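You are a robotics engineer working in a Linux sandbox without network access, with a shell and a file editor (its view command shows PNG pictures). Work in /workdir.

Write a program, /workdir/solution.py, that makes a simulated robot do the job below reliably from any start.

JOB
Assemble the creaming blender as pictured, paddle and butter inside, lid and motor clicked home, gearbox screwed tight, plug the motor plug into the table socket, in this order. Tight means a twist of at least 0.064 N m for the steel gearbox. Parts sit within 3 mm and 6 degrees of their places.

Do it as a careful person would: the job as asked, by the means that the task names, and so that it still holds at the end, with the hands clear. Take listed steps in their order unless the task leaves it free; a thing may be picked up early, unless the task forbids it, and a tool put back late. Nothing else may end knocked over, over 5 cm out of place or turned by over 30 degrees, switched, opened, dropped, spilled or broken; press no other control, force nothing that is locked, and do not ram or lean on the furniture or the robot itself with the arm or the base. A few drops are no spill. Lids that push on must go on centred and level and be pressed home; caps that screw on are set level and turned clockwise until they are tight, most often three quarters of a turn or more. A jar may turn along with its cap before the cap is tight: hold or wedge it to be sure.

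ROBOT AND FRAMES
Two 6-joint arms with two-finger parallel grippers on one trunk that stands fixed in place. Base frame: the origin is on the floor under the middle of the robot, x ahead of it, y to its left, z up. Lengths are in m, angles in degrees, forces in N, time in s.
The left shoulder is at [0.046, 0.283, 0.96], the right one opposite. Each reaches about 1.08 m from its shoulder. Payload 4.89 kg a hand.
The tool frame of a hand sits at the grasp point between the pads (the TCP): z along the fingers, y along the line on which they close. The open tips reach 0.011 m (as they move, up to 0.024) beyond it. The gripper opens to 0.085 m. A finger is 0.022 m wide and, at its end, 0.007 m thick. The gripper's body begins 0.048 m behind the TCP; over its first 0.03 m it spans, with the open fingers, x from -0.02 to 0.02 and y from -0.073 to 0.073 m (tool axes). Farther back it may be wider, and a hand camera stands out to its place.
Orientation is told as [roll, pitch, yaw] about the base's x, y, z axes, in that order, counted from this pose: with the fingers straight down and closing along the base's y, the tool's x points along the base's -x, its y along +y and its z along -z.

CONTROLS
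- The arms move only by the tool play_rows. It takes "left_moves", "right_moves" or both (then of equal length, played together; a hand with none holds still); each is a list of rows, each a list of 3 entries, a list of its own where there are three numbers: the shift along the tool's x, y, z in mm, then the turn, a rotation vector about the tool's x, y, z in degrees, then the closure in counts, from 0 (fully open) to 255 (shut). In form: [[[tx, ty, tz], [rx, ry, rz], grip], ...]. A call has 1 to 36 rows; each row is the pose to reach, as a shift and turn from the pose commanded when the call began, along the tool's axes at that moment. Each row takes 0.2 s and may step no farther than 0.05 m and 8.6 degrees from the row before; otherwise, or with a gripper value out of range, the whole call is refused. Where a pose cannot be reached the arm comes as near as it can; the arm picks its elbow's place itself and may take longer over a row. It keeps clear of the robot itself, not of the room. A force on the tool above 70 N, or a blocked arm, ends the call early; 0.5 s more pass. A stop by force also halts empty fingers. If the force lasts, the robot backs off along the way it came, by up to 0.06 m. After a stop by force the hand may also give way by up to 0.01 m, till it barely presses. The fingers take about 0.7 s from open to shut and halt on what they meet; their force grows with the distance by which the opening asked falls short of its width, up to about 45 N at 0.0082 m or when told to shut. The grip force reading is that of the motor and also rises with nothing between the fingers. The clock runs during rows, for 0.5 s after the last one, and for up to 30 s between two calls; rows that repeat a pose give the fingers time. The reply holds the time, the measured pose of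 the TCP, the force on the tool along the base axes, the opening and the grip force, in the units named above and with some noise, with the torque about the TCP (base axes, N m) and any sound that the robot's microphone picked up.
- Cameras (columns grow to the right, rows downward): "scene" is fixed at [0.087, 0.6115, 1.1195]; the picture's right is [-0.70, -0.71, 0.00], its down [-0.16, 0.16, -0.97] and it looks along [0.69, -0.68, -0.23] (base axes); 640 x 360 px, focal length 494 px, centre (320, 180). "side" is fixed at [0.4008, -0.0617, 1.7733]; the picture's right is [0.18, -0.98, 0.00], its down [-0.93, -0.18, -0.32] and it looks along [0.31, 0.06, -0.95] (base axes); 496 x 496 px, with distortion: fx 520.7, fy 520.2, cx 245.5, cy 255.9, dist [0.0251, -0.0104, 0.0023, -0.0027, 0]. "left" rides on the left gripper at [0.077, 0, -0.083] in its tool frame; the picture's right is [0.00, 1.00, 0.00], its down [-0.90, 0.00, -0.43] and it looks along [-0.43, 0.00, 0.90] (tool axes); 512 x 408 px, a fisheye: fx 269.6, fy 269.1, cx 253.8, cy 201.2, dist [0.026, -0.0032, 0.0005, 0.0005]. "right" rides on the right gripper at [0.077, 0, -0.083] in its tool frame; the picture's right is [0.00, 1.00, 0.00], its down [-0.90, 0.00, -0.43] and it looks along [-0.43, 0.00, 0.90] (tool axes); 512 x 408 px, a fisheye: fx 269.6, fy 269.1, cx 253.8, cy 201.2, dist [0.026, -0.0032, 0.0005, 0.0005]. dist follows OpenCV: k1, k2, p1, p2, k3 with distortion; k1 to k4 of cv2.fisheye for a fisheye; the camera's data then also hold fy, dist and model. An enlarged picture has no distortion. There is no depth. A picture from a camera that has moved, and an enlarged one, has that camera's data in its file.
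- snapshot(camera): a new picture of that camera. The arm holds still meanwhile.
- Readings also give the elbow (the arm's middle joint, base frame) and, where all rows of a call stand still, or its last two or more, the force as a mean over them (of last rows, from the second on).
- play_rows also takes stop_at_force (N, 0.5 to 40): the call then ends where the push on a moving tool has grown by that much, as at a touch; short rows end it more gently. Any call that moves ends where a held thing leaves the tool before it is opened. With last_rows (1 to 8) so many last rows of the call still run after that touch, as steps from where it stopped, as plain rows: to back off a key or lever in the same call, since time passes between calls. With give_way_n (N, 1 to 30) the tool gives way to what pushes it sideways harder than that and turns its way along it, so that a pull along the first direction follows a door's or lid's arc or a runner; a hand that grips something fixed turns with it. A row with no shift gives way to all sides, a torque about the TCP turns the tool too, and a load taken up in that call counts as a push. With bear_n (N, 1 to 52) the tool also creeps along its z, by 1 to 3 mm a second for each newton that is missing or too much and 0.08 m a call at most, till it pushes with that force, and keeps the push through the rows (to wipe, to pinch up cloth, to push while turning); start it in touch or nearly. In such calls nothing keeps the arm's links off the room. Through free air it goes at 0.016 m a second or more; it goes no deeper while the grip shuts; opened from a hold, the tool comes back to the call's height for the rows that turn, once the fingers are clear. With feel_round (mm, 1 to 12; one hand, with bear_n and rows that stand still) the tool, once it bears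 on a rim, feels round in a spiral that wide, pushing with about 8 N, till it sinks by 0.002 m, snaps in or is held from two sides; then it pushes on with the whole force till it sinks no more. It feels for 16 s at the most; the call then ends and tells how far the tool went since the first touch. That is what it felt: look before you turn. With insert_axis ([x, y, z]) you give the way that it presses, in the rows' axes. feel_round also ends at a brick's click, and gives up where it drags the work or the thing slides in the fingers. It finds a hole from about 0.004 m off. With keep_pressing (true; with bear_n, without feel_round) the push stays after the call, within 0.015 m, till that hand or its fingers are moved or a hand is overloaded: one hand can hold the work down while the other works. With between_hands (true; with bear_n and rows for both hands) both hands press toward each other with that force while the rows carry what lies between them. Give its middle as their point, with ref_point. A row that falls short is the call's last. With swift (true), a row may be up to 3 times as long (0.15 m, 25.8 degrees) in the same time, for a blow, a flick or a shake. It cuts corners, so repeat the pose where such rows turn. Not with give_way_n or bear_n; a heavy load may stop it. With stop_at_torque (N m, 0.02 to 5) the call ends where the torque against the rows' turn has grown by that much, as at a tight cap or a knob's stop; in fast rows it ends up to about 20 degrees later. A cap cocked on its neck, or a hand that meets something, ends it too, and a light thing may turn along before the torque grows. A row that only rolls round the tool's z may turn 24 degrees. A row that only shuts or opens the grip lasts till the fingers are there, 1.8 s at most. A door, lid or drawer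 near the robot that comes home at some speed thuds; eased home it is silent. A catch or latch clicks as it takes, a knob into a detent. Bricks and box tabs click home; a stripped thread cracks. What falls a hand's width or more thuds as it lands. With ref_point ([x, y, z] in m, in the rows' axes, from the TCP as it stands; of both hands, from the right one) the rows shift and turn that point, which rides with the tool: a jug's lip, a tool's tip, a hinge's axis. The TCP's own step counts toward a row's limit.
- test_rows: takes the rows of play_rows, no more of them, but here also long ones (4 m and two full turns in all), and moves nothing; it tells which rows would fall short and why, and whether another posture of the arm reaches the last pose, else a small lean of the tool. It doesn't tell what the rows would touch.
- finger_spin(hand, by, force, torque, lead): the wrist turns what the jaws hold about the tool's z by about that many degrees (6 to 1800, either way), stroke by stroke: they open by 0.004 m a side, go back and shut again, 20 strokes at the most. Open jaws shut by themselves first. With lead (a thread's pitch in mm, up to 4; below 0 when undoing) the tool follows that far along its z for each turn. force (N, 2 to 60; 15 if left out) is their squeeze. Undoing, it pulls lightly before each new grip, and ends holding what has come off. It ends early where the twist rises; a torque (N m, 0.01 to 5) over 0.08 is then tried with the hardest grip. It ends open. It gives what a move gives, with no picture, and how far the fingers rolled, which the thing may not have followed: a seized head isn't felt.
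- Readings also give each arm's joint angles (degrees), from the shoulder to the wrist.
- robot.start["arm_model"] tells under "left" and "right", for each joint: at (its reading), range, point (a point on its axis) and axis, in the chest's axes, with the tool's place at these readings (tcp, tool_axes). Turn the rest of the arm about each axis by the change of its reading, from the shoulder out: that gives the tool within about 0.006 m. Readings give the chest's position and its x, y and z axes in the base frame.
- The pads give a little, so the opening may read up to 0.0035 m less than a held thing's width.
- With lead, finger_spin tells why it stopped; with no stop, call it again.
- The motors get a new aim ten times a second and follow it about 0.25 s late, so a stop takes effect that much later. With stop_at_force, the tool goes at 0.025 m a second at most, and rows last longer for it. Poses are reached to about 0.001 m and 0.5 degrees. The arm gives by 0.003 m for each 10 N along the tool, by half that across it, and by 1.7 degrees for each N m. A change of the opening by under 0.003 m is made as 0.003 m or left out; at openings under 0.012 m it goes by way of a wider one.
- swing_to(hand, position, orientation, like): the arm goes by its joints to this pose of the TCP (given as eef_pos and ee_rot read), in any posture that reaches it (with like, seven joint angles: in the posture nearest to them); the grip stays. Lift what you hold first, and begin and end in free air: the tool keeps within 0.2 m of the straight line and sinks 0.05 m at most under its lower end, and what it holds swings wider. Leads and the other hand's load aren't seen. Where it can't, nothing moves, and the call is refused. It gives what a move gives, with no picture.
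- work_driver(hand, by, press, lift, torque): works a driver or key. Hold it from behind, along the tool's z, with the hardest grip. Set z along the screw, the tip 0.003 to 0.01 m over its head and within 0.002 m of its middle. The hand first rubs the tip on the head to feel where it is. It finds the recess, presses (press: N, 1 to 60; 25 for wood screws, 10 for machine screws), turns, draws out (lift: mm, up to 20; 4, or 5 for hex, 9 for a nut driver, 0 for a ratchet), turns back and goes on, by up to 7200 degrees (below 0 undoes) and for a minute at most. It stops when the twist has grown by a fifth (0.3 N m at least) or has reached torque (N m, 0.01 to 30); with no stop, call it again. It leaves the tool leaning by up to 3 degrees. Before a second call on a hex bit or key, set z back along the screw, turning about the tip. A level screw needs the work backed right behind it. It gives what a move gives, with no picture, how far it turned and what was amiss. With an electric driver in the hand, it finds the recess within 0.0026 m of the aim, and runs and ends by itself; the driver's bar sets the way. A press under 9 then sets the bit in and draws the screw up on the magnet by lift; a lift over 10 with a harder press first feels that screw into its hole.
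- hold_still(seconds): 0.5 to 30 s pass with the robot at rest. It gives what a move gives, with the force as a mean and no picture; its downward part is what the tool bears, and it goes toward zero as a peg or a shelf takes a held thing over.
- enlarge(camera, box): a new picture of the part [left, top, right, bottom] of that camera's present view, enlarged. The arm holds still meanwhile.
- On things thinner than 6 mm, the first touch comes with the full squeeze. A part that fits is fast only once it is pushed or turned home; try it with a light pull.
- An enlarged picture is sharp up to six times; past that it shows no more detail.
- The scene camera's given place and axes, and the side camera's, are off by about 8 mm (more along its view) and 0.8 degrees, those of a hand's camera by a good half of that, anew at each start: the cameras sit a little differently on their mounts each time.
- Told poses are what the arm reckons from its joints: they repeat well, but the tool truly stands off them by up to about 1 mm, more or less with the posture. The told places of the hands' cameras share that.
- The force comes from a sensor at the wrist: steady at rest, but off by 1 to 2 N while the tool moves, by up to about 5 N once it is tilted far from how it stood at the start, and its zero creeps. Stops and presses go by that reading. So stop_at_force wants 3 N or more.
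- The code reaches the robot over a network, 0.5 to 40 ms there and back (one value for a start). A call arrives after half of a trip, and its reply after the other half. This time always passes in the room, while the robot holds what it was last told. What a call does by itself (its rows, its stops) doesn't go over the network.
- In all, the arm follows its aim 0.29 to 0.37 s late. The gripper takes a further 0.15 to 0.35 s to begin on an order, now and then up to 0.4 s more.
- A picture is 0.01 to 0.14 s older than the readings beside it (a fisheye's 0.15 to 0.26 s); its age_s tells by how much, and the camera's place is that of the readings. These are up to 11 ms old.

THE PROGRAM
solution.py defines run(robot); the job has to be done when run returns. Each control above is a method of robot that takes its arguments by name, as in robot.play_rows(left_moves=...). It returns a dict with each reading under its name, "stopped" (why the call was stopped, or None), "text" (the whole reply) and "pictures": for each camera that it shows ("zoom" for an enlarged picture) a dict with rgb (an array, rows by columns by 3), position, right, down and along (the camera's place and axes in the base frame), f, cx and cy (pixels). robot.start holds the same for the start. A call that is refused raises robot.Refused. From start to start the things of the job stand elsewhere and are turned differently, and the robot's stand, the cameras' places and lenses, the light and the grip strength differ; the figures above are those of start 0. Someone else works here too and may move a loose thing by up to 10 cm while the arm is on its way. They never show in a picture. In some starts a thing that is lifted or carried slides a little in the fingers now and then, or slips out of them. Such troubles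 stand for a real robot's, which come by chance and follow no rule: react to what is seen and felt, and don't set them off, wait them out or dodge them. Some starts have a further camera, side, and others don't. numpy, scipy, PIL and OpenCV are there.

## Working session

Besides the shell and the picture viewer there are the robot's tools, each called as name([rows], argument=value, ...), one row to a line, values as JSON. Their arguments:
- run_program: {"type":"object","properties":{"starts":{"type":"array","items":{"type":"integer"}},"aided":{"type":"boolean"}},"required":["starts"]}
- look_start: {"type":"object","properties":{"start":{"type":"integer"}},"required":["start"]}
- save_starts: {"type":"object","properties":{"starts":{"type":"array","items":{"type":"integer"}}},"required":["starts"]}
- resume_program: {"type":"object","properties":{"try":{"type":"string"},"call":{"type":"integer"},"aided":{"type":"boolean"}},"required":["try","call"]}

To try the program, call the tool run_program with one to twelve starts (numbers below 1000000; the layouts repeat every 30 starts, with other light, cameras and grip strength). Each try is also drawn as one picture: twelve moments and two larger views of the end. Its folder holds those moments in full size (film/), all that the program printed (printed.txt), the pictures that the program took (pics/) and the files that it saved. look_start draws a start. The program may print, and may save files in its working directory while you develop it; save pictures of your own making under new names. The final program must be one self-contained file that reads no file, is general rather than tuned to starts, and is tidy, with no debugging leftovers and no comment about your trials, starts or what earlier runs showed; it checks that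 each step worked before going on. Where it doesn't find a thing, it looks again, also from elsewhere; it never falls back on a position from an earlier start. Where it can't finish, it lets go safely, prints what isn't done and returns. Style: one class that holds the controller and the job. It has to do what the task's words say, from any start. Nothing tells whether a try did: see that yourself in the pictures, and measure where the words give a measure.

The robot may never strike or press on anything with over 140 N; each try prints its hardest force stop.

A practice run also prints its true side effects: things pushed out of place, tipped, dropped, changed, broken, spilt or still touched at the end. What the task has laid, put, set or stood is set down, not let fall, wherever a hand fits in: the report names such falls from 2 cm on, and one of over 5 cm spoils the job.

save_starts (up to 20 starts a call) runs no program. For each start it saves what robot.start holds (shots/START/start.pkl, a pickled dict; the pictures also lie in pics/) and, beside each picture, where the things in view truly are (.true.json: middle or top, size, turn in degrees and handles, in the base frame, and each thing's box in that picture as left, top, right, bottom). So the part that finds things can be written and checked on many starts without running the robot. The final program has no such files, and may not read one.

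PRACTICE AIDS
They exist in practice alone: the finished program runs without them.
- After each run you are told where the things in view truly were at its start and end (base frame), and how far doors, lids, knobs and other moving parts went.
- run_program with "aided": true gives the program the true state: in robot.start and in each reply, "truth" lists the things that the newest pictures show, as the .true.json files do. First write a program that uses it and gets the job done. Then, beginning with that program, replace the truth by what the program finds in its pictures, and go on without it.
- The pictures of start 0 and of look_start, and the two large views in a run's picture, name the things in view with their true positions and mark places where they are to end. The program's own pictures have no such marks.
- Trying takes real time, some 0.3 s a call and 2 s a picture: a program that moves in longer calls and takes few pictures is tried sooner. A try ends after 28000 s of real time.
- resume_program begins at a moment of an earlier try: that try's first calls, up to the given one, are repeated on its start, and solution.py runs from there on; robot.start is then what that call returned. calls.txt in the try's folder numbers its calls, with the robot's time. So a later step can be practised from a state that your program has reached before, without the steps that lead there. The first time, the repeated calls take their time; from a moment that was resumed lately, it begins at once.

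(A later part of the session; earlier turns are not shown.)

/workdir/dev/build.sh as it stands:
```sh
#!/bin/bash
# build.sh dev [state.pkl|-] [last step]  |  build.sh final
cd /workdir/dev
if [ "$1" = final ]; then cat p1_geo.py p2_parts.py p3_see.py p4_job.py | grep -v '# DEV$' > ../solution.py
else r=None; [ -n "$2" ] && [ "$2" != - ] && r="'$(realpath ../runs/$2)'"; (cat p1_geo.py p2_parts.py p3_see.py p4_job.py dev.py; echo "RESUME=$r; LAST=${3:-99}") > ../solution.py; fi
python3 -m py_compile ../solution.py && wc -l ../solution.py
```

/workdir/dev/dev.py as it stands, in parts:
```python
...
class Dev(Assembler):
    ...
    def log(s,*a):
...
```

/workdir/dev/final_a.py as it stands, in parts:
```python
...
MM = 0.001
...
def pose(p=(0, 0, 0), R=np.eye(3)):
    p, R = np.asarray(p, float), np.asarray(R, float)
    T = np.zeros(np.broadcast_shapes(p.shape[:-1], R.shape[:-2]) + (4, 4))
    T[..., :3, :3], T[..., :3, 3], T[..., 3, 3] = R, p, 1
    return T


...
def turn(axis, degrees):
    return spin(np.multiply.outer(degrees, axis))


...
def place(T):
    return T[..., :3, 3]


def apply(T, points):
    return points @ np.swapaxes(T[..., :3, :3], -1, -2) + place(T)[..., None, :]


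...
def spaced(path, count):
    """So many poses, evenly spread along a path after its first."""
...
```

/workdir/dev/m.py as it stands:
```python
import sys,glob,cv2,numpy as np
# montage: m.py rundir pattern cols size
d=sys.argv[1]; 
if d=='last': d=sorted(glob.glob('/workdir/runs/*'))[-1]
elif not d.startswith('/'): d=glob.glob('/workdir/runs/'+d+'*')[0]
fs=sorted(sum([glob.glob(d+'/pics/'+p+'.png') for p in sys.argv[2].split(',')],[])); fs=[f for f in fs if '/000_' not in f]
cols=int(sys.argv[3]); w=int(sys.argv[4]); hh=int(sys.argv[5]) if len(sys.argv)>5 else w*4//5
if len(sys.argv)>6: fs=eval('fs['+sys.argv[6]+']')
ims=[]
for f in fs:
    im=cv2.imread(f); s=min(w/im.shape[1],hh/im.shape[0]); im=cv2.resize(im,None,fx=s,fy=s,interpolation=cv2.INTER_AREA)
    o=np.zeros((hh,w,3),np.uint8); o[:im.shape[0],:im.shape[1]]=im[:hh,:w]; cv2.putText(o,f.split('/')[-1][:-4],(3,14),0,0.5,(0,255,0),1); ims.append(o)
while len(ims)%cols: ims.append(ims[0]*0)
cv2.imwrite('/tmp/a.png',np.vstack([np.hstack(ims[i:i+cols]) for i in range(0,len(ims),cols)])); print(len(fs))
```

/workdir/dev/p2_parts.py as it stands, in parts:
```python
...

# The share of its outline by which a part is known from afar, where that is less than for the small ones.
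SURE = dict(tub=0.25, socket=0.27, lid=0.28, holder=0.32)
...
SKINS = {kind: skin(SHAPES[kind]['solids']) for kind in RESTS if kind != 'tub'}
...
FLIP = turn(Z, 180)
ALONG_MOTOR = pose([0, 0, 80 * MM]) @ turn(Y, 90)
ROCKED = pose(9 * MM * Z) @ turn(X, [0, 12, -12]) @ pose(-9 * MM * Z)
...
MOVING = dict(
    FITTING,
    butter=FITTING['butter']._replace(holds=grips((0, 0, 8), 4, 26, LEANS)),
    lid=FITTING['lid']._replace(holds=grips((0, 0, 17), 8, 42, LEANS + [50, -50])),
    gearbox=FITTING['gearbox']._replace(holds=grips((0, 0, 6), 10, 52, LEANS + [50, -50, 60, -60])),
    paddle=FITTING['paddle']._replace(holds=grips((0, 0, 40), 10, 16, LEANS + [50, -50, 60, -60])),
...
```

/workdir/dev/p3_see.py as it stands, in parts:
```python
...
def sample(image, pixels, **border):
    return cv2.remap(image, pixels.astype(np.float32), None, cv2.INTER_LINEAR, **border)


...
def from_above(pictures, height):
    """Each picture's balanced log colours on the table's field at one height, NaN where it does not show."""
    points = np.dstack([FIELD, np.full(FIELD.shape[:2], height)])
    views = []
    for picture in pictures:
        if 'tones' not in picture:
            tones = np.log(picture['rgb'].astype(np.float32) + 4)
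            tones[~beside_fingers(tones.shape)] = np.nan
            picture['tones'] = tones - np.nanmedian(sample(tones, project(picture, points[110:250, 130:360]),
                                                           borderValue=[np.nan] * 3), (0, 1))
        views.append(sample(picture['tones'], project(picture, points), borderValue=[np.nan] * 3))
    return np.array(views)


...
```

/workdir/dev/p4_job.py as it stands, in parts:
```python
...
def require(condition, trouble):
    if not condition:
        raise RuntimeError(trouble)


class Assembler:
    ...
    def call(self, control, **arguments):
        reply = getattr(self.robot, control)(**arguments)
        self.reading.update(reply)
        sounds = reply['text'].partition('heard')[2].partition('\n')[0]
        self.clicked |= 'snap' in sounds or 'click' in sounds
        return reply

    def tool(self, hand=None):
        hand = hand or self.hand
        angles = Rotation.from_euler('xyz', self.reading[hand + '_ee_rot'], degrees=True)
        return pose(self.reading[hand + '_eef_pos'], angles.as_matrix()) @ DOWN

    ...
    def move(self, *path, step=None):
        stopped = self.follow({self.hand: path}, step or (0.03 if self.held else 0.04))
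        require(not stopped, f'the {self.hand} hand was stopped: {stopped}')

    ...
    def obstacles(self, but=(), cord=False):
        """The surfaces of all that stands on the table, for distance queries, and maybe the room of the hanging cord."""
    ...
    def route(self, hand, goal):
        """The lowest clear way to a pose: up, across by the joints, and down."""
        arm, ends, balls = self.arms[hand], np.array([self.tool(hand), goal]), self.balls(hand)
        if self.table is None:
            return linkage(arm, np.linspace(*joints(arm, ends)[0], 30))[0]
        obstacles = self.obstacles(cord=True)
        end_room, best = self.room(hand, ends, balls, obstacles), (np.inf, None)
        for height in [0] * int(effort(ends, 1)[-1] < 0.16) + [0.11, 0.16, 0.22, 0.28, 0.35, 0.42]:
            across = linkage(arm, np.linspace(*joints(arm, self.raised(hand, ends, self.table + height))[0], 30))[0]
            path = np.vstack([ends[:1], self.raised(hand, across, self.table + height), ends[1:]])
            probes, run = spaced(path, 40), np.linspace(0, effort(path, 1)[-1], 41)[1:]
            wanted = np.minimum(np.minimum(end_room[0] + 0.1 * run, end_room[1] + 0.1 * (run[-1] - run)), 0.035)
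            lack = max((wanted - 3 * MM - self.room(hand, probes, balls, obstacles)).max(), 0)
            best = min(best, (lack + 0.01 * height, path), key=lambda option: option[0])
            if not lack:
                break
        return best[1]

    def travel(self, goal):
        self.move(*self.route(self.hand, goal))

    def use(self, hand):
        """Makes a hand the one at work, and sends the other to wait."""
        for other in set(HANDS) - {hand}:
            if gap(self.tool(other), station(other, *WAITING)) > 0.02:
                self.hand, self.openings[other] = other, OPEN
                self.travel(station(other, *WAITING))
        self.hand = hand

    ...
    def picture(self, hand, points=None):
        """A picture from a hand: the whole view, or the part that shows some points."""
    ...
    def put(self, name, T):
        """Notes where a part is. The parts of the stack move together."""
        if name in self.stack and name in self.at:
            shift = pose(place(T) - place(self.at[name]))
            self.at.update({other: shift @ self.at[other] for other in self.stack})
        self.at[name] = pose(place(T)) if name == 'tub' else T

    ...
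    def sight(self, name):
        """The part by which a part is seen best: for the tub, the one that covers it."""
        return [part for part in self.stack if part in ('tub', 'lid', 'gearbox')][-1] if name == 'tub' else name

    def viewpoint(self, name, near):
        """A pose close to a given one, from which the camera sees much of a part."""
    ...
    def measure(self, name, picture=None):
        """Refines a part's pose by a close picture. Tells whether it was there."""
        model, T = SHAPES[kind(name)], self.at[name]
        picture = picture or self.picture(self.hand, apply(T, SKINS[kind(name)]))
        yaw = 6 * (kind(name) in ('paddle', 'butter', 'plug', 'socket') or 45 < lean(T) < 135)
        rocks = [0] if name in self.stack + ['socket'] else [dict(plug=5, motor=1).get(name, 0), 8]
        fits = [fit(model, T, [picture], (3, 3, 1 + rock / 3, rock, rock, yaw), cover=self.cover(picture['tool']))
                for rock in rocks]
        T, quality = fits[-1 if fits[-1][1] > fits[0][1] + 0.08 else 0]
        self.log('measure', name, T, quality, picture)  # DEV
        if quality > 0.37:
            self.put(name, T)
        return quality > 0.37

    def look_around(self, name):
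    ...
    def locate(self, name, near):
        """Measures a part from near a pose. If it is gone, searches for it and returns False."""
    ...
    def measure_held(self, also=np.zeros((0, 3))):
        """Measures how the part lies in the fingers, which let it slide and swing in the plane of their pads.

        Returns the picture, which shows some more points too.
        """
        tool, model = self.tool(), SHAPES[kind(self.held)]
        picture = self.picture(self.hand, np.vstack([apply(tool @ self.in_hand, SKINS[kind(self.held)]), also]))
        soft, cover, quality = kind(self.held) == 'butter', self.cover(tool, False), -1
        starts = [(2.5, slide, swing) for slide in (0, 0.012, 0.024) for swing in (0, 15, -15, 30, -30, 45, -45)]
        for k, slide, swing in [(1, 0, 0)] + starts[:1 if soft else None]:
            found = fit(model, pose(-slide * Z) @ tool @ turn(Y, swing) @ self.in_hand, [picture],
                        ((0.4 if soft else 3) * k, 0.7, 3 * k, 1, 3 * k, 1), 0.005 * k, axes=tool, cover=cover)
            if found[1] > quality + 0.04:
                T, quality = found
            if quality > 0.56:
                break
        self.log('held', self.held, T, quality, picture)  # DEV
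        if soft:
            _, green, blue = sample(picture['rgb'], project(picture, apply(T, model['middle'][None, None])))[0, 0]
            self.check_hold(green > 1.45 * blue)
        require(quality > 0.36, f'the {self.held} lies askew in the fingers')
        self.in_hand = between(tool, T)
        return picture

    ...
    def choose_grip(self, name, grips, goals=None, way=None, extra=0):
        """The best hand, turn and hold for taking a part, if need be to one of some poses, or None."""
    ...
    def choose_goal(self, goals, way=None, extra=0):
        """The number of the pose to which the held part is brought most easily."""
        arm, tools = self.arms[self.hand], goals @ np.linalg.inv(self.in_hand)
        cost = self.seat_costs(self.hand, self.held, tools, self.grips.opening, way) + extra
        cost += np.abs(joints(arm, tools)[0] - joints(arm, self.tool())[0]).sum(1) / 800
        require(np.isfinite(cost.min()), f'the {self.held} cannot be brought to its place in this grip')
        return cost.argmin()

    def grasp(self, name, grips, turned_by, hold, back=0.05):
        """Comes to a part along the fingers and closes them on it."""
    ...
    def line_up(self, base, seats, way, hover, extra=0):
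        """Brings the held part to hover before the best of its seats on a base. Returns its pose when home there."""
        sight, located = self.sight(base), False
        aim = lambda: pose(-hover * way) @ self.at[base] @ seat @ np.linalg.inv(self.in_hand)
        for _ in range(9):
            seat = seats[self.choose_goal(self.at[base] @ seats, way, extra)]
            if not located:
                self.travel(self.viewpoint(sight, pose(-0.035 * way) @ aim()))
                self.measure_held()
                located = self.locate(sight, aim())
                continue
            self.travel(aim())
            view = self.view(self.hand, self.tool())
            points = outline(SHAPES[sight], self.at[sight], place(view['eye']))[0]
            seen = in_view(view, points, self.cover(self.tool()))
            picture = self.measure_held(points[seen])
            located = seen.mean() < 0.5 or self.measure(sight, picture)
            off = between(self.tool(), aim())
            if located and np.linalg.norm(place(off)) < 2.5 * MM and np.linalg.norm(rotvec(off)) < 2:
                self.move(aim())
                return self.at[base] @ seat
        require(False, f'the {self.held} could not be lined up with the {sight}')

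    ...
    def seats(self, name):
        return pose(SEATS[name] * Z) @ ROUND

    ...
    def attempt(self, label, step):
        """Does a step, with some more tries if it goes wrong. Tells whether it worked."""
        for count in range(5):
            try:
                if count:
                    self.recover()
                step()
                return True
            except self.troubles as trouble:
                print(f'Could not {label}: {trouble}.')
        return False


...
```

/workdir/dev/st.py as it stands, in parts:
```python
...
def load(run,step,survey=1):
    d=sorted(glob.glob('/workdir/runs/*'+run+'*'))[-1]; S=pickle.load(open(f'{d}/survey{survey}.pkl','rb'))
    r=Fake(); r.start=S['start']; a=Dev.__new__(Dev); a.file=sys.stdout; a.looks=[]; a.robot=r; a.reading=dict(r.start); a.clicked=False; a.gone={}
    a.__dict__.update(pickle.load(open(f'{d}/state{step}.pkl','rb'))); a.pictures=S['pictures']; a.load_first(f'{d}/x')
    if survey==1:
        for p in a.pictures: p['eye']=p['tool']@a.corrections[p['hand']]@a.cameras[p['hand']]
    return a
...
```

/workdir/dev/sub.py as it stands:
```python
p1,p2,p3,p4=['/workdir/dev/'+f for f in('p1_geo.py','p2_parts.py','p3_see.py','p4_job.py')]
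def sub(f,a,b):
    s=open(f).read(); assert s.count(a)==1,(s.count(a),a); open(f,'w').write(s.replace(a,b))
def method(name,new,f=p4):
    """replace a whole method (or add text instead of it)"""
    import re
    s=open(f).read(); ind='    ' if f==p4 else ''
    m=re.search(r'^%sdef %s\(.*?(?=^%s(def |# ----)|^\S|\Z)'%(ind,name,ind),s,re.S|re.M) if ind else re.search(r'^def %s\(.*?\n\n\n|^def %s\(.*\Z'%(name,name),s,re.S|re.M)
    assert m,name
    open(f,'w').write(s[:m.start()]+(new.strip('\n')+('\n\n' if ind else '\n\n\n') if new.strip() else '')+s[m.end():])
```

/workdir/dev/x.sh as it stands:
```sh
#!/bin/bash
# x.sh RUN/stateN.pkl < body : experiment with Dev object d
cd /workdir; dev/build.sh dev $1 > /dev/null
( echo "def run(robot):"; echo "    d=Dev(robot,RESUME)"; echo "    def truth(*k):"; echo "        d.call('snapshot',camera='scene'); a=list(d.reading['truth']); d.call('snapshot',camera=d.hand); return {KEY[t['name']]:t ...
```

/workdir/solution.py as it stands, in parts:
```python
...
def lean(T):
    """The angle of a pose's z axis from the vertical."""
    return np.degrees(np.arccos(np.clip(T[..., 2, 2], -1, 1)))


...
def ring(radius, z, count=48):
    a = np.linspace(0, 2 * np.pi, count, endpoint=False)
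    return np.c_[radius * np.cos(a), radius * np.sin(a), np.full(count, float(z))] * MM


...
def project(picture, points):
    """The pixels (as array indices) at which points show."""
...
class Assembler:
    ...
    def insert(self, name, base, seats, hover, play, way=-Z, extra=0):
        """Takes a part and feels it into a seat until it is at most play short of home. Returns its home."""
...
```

```bash
cd /workdir; for r in runs/032_start*/ runs/03[01]_start*/; do awk '/grasp motor/{g=1} g&&/lifted/{print FILENAME, $0; g=0}' $r/log.txt 2>/dev/null; done | cut -c1-170 | head -40; ls runs | tail -30 | tr '\n' ' '
```

```text
runs/032_start1036//log.txt #298 673s lifted [0.8, 0.4, -4.3] [-0.06, 0.11, 0.04] [ 1.    0.08 -0.04]
runs/032_start1042//log.txt #164 336s lifted [1.0, -1.8, -4.1] [0.17, 0.2, 0.2] [-0.29 -0.96 -0.03]
runs/032_start1057//log.txt #163 349s lifted [-1.6, -1.5, -6.1] [0.14, 0.19, -0.14] [ 0.76 -0.65 -0.05]
runs/032_start1057//log.txt #202 433s lifted [-1.7, -1.7, -5.5] [0.13, 0.14, -0.15] [ 0.73 -0.68 -0.03]
runs/032_start1057//log.txt #237 514s lifted [0.4, -1.4, -3.7] [0.18, 0.1, 0.02] [ 0.75 -0.66 -0.04]
runs/032_start1059//log.txt #149 304s lifted [1.2, -0.1, -4.8] [0.05, 0.1, 0.04] [-0.48 -0.88 -0.04]
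runs/032_start1070//log.txt #25 64s lifted [-1.8, -0.8, -4.9] [0.07, -0.26, 0.06] [-0.8   0.6  -0.04]
runs/032_start1070//log.txt #196 421s lifted [-0.4, -1.3, -3.4] [0.17, 0.0, 0.03] [-0.92  0.39 -0.01]
runs/032_start1070//log.txt #222 487s lifted [-1.4, -1.3, -3.4] [0.17, -0.13, 0.05] [-0.92  0.4  -0.01]
runs/032_start1080//log.txt #135 257s lifted [-0.9, 0.8, -4.9] [-0.09, -0.17, -0.12] [-0.77 -0.63 -0.04]
runs/032_start1091//log.txt #178 398s lifted [0.7, -1.2, -6.3] [0.09, 0.0, 0.09] [ 0.01 -0.01  1.  ]
runs/032_start114//log.txt #136 270s lifted [1.5, -0.9, -3.7] [0.18, 0.28, -0.07] [ 0.97  0.22 -0.05]
runs/032_start98//log.txt #151 304s lifted [-1.7, 0.0, -5.5] [-0.03, 0.13, -0.15] [-0.8   0.6  -0.04]
022_start82 023_start82 024_start62 024_start63 024_start64 024_start65 024_start66 024_start70 024_start74 024_start90 024_start91 025_start90 026_start101 026_start102 026_start103 026_start114 026_start92 026_start95 026_start97 026_start98 026_start99 032_start1036 032_start1042 032_start1057 032_start1059 032_start1070 032_start1080 032_start1091 032_start114 032_start98 
```

```bash
cd /workdir; python3 -c "
import pickle;s=pickle.load(open('runs/032_start1057/state8.pkl','rb'));print(s['calls'])"
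dev/x.sh 032_start1057/state8.pkl <<'E'
g=MOVING['motor']
hand,tb,hold=d.choose_grip('motor',g)
d.use(hand); d.openings[hand]=g.opening
T=d.at['motor']@tb@hold
d.locate('motor',T@pose(-0.05*Z))
T=d.at['motor']@tb@hold
d.travel(pose(0.08*Z)@T); d.call('hold_still',seconds=3); f0=np.array(d.reading[hand+'_force']); t0=np.array(d.reading[hand+'_wrist_torque'])
d.picture(hand,apply(d.at['motor'],SKINS['motor']))
d.grasp('motor',g,tb,hold)
d.move(pose(0.08*Z)@T,step=0.015); d.call('hold_still',seconds=3); f1=np.array(d.reading[hand+'_force']); t1=np.array(d.reading[hand+'_wrist_torque'])
M=d.tool()@d.in_hand
f,t=f1-f0,t1-t0
r=np.cross(f,t)/(f@f)
print(f,t,r, 'COM along motor', (place(d.tool())+r-place(M))@M[:3,2], 'tcp along', (place(d.tool())-place(M))@M[:3,2])
print('\n'*30)
E
```

```text
157
```

resume_program(try="032_start1057", call=157, aided=true)

```text
start 1057: the program ran to its end; ended at 357 s after 10 calls; force stops 0; side effects: creaming motor is still touched; picture: runs/033_start1057/film.png
truly, at the start (base frame, m): round creaming tub middle [0.81, 0.02, 0.782], turned -90.0 degrees; creaming paddle middle [0.815, 0.241, 0.786], turned 100.0 degrees; butter cube middle [0.713, 0.237, 0.757], turned -64.0 degrees; butter cube middle [0.733, 0.186, 0.757], turned -73.0 degrees; creaming tub lid middle [0.926, 0.223, 0.757], turned -86.0 degrees; steel gearbox middle [0.936, 0.065, 0.763], turned 146.0 degrees; blender motor middle [0.683, 0.018, 0.765], turned 40.0 degrees; motor plug middle [0.697, -0.18, 0.749], turned -90.0 degrees; table socket middle [0.846, -0.245, 0.784], turned -90.0 degrees; brownie middle [0.73, 0.38, 0.752], turned -96.0 degrees; butter plate middle [0.723, 0.211, 0.744], turned -69.0 degrees; pink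 cake box right inner wall middle [0.733, 0.474, 0.741], turned to 0.0 degrees (shut 90.0, open 0.0); motor cord middle [0.798, -0.229, 0.75]; pink cake box right wall top middle [0.733, 0.505, 0.741], turned to -0.0 degrees (shut 90.0, open 0.0); pink cake box right front ear middle [0.661, 0.551, 0.741], turned to -0.0 degrees (shut 90.0, open 0.0)
truly, at the end (base frame, m): round creaming tub middle [0.81, 0.021, 0.782], turned -90.0 degrees; creaming paddle middle [0.81, 0.021, 0.792], turned 80.0 degrees; butter cube middle [0.838, 0.015, 0.759], turned -10.0 degrees; butter cube middle [0.785, 0.024, 0.759], turned 81.0 degrees; creaming tub lid middle [0.81, 0.021, 0.832], turned -99.0 degrees; steel gearbox middle [0.81, 0.021, 0.852], turned 8.0 degrees; blender motor middle [0.684, 0.019, 0.844], turned 35.0 degrees; motor plug middle [0.697, -0.18, 0.749], turned -90.0 degrees; table socket middle [0.846, -0.245, 0.784], turned -90.0 degrees; butter plate middle [0.723, 0.211, 0.744], turned -69.0 degrees; motor cord middle [0.799, -0.228, 0.761]; motor holder middle [0.91, -0.13, 0.75], turned -90.0 degrees; brownie middle [0.73, 0.38, 0.752], turned -96.0 degrees
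truly, parts that move: pink cake box right inner wall turns from 90 (shut) to 0 (open) degrees: 0 at the start, 0 to 0 on the way, 0 at the end; pink cake box right wall top turns from 90 (shut) to 0 (open) degrees: -0 at the start, -0 to -0 on the way, -0 at the end; pink cake box right front ear turns from 90 (shut) to 0 (open) degrees: -0 at the start, -0 to -0 on the way, -0 at the end; pink cake box right outer wall turns from 90 (shut) to 0 (open) degrees: -0 at the start, -0 to -0 on the way, -0 at the end; pink cake box right back ear turns from 90 (shut) to 0 (open) degrees: 0 at the start, 0 to 0 on the way, 0 at the end; pink cake box right lid wing turns from 90 (shut) to 0 (open) degrees: 0 at the start, 0 to 0 on the way, 0 at the end
[ 0.   0.1 -4.7] [0.   0.04 0.01] [ 0.0086 -0.      0.    ] COM along motor 0.08657262829812747 tcp along 0.08000000000000006
```

```bash
cd /workdir; ls runs/033_start1057/pics | tail -5; python3 dev/m.py 033_start1057 '*zoom*' 2 700 600; ls /tmp/a.png
```

```text
189_zoom.json
189_zoom.png
192_zoom.json
192_zoom.png
2
/tmp/a.png
```

View /tmp/a.png

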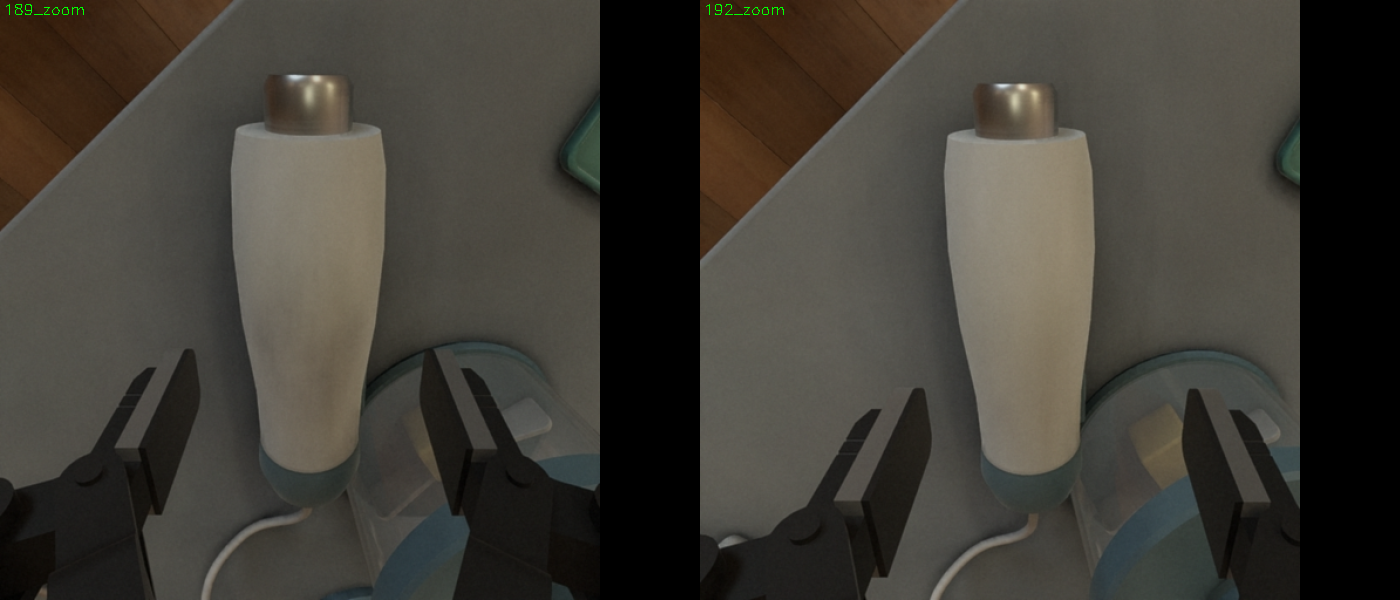

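```bash
cd /workdir; cat > /tmp/b.py <<'E'
import pickle,sys,glob,cv2,numpy as np
sys.path.insert(0,'/workdir')
import solution as S
tiles=[]
for r in ['032_start1091','032_start1042','032_start114','032_start1080','024_start64','026_start102','026_start101']:
    try: L=pickle.load(open(f'/workdir/runs/{r}/looks.pkl','rb'))
    except Exception as e: print(r,e); continue
    for l in [l for l in L if l['name']=='motor' and l['what']=='measure' and S.lean(l['T'])<20][:1]:
        p=l['pic']; im=p['rgb'].copy()
        eye=S.place(p['eye']); 
        for z in (87,100,113,120,140):
            pts=S.apply(l['T'],S.ring(24,z)); near=np.argsort(np.linalg.norm(pts-eye,axis=1))[:20]
            for q in S.project(p,pts[near]): cv2.circle(im,tuple(int(v) for v in q),1,(255,0,0),-1)
        tiles.append(cv2.resize(im,(400,400)))
while len(tiles)%4: tiles.append(tiles[0]*0)
cv2.imwrite('/tmp/a.png',np.vstack([np.hstack(tiles[i:i+4]) for i in range(0,len(tiles),4)])[...,::-1])
E
python3 /tmp/b.py
```

```text
026_start102 [Errno 2] No such file or directory: '/workdir/runs/026_start102/looks.pkl'
026_start101 [Errno 2] No such file or directory: '/workdir/runs/026_start101/looks.pkl'
```

View /tmp/a.png

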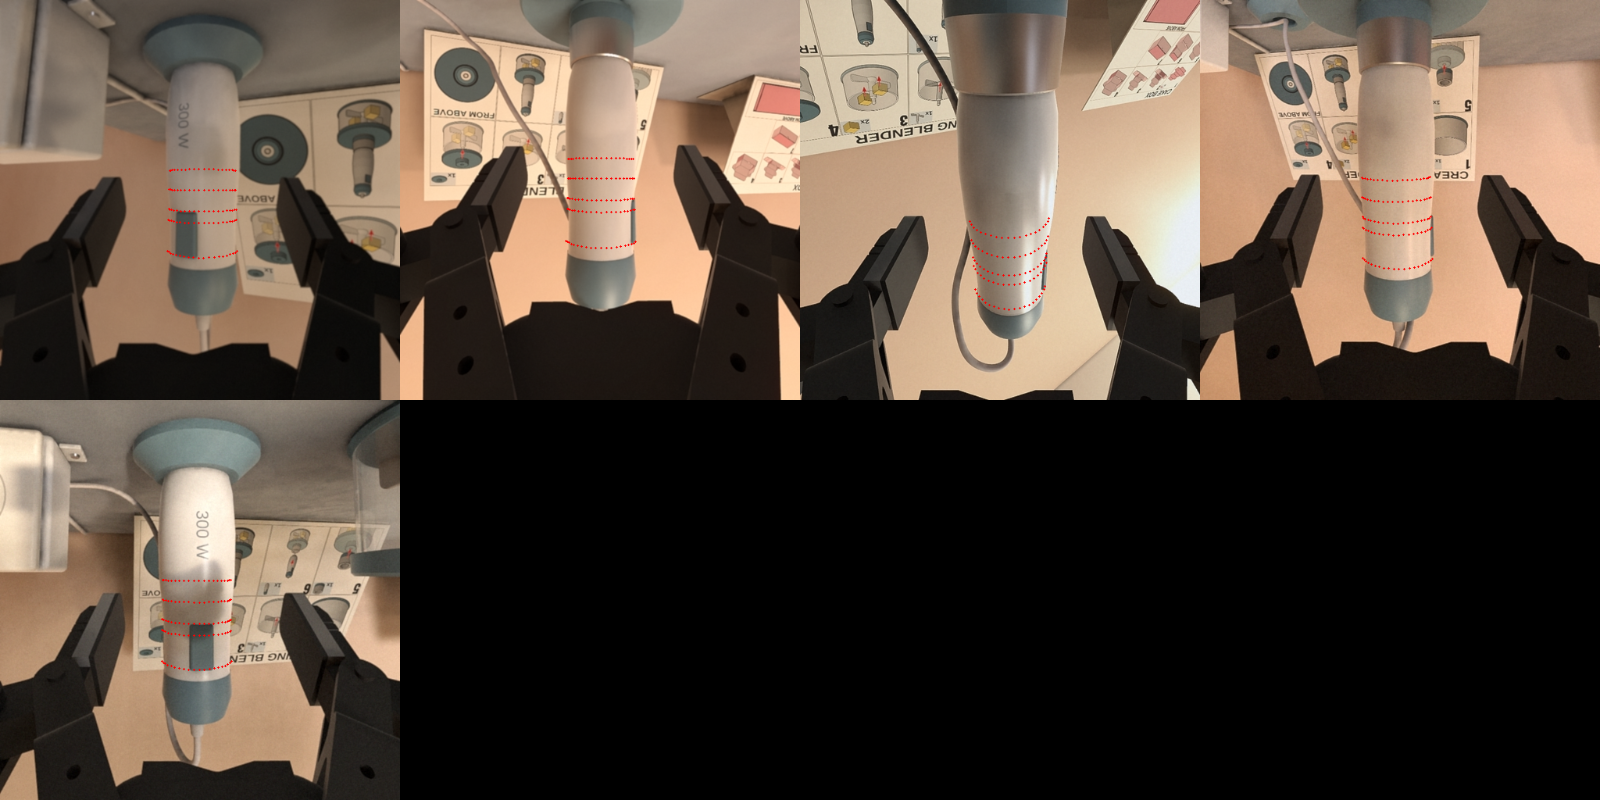

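```bash
cd /workdir; cat > /tmp/q.py <<'E'
import re,glob,numpy as np,collections
D=collections.defaultdict(lambda:([],[]))
for f in sorted(glob.glob('/workdir/runs/0[23]*/log.txt'))+sorted(glob.glob('/workdir/runs/01[5-9]*/log.txt')):
    for l in open(f):
        m=re.search(r'(measure|held) (\w+)( \d)? q ([\d.]+) moved .*ERR \[([^\]]*)\]',l)
        if m:
            e=np.linalg.norm([float(x) for x in m[5].split()]); D[m[1],m[2]][e>5].append((float(m[4]),f.split('/')[-2],round(e)))
for k in sorted(D):
    g,b=D[k]; print(k,len(g),[x[0] for x in sorted(g)[:7]],'| bad',len(b),[(x[0],x[2]) for x in sorted(b)[::-1][:9]])
E
python3 /tmp/q.py
```

```text
Traceback (most recent call last):
  File "/tmp/q.py", line 7, in <module>
    e=np.linalg.norm([float(x) for x in m[5].split()]); D[m[1],m[2]][e>5].append((float(m[4]),f.split('/')[-2],round(e)))
                                                        ~~~~~~~~~~~~^^^^^
TypeError: tuple indices must be integers or slices, not numpy.bool
```

```bash
cd /workdir; sed -i 's/\[e>5\]/[int(e>5)]/' /tmp/q.py; python3 /tmp/q.py
```

```text
('held', 'butter') 120 [0.35, 0.44, 0.45, 0.48, 0.48, 0.48, 0.5] | bad 0 []
('held', 'gearbox') 56 [0.53, 0.54, 0.55, 0.57, 0.58, 0.59, 0.6] | bad 1 [(0.31, 17)]
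('held', 'lid') 46 [0.51, 0.61, 0.62, 0.62, 0.63, 0.63, 0.64] | bad 0 []
('held', 'motor') 71 [0.43, 0.44, 0.47, 0.47, 0.51, 0.51, 0.51] | bad 0 []
('held', 'paddle') 59 [0.31, 0.39, 0.41, 0.41, 0.41, 0.43, 0.44] | bad 1 [(0.53, 6)]
('held', 'plug') 64 [0.54, 0.56, 0.56, 0.56, 0.59, 0.59, 0.59] | bad 0 []
('held', 'tub') 7 [0.37, 0.4, 0.41, 0.42, 0.47, 0.5, 0.53] | bad 0 []
('measure', 'butter') 135 [0.63, 0.63, 0.64, 0.65, 0.65, 0.66, 0.66] | bad 1 [(0.28, 5)]
('measure', 'gearbox') 206 [0.21, 0.39, 0.42, 0.42, 0.43, 0.43, 0.43] | bad 3 [(0.14, 11), (0.04, 78), (0.0, 8)]
('measure', 'lid') 135 [0.4, 0.43, 0.45, 0.46, 0.51, 0.51, 0.52] | bad 0 []
('measure', 'motor') 76 [0.43, 0.46, 0.48, 0.52, 0.52, 0.53, 0.54] | bad 1 [(0.12, 52)]
('measure', 'paddle') 244 [0.41, 0.42, 0.45, 0.45, 0.46, 0.47, 0.47] | bad 5 [(0.45, 544), (0.0, 173), (0.0, 173), (0.0, 173), (0.0, 173)]
('measure', 'plug') 69 [0.55, 0.57, 0.59, 0.6, 0.61, 0.61, 0.61] | bad 18 [(0.21, 5), (0.16, 8), (0.15, 8), (0.14, 10), (0.14, 10), (0.13, 10), (0.11, 27), (0.09, 11), (0.09, 27)]
('measure', 'socket') 47 [0.57, 0.61, 0.62, 0.63, 0.63, 0.63, 0.64] | bad 0 []
('measure', 'tub') 151 [0.35, 0.35, 0.36, 0.37, 0.38, 0.39, 0.4] | bad 0 []
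```

```bash
cd /workdir; cp dev/p4_job.py dev/p4_bak7.py; python3 - <<'E'
exec(open('/workdir/dev/sub.py').read())
sub(p2,"ALONG_MOTOR = pose([0, 0, 80 * MM]) @ turn(Y, 90)","ALONG_MOTOR = pose([0, 0, 92 * MM]) @ turn(Y, 90)  # at its point of balance, short of its button")
sub(p4,"""            if not lack:
                break
        return best[1]
""","""            if not lack:
                break
        room = self.room(hand, np.vstack([ends[:1], spaced(best[1], 40)]), balls, self.obstacles())
        if room[1:].min() < min(room[0], 0.002): self.log('tight route', np.round(room[[0, room.argmin(), -1]], 4), room.argmin())  # DEV
        require(room.min() > min(room[0], 0) - 5 * MM, f'the {hand} hand has no clear way')
        return best[1]
""")
sub(p4,"""        sight, located = self.sight(base), False
        aim = lambda: pose(-hover * way) @ self.at[base] @ seat @ np.linalg.inv(self.in_hand)
        for _ in range(9):
            seat = seats[self.choose_goal(self.at[base] @ seats, way, extra)]
            if not located:
                self.travel(self.viewpoint(sight, pose(-0.035 * way) @ aim()))
                self.measure_held()
""","""        sight, located = self.sight(base), False
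        best_seat = lambda: seats[self.choose_goal(self.at[base] @ seats, way, extra)]
        aim = lambda: pose(-hover * way) @ self.at[base] @ seat @ np.linalg.inv(self.in_hand)
        for _ in range(9):
            seat = best_seat()
            if not located:
                self.travel(self.viewpoint(sight, pose(-0.035 * way) @ aim()))
                self.measure_held()
                seat = best_seat()
""")
sub(p4,"""        if quality > 0.37:
            self.put(name, T)
        return quality > 0.37
""","""        there = quality > SURE.get(name, 0.33)
        if there:
            self.put(name, T)
        return there
""")
sub(p4,"require(quality > 0.36, f'the {self.held} lies askew","require(quality > 0.33, f'the {self.held} lies askew")
sub(p4,"for count in range(5):","for count in range(8):")
sub(p3,"""            picture['tones'] = tones - np.nanmedian(sample(tones, project(picture, points[110:250, 130:360]),
                                                           borderValue=[np.nan] * 3), (0, 1))
""","""            middle = sample(tones, project(picture, points[110:250, 130:360]), borderValue=[np.nan] * 3)
            picture['tones'] = tones - np.nanmedian(np.vstack([*middle, *tones[:200:40, ::40]]), 0)
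""")
sub(p2,"# The share of its outline by which a part is known from afar, where","# The share of its outline by which a part is known, where")
E
dev/build.sh dev
```

```text
1684 ../solution.py
```

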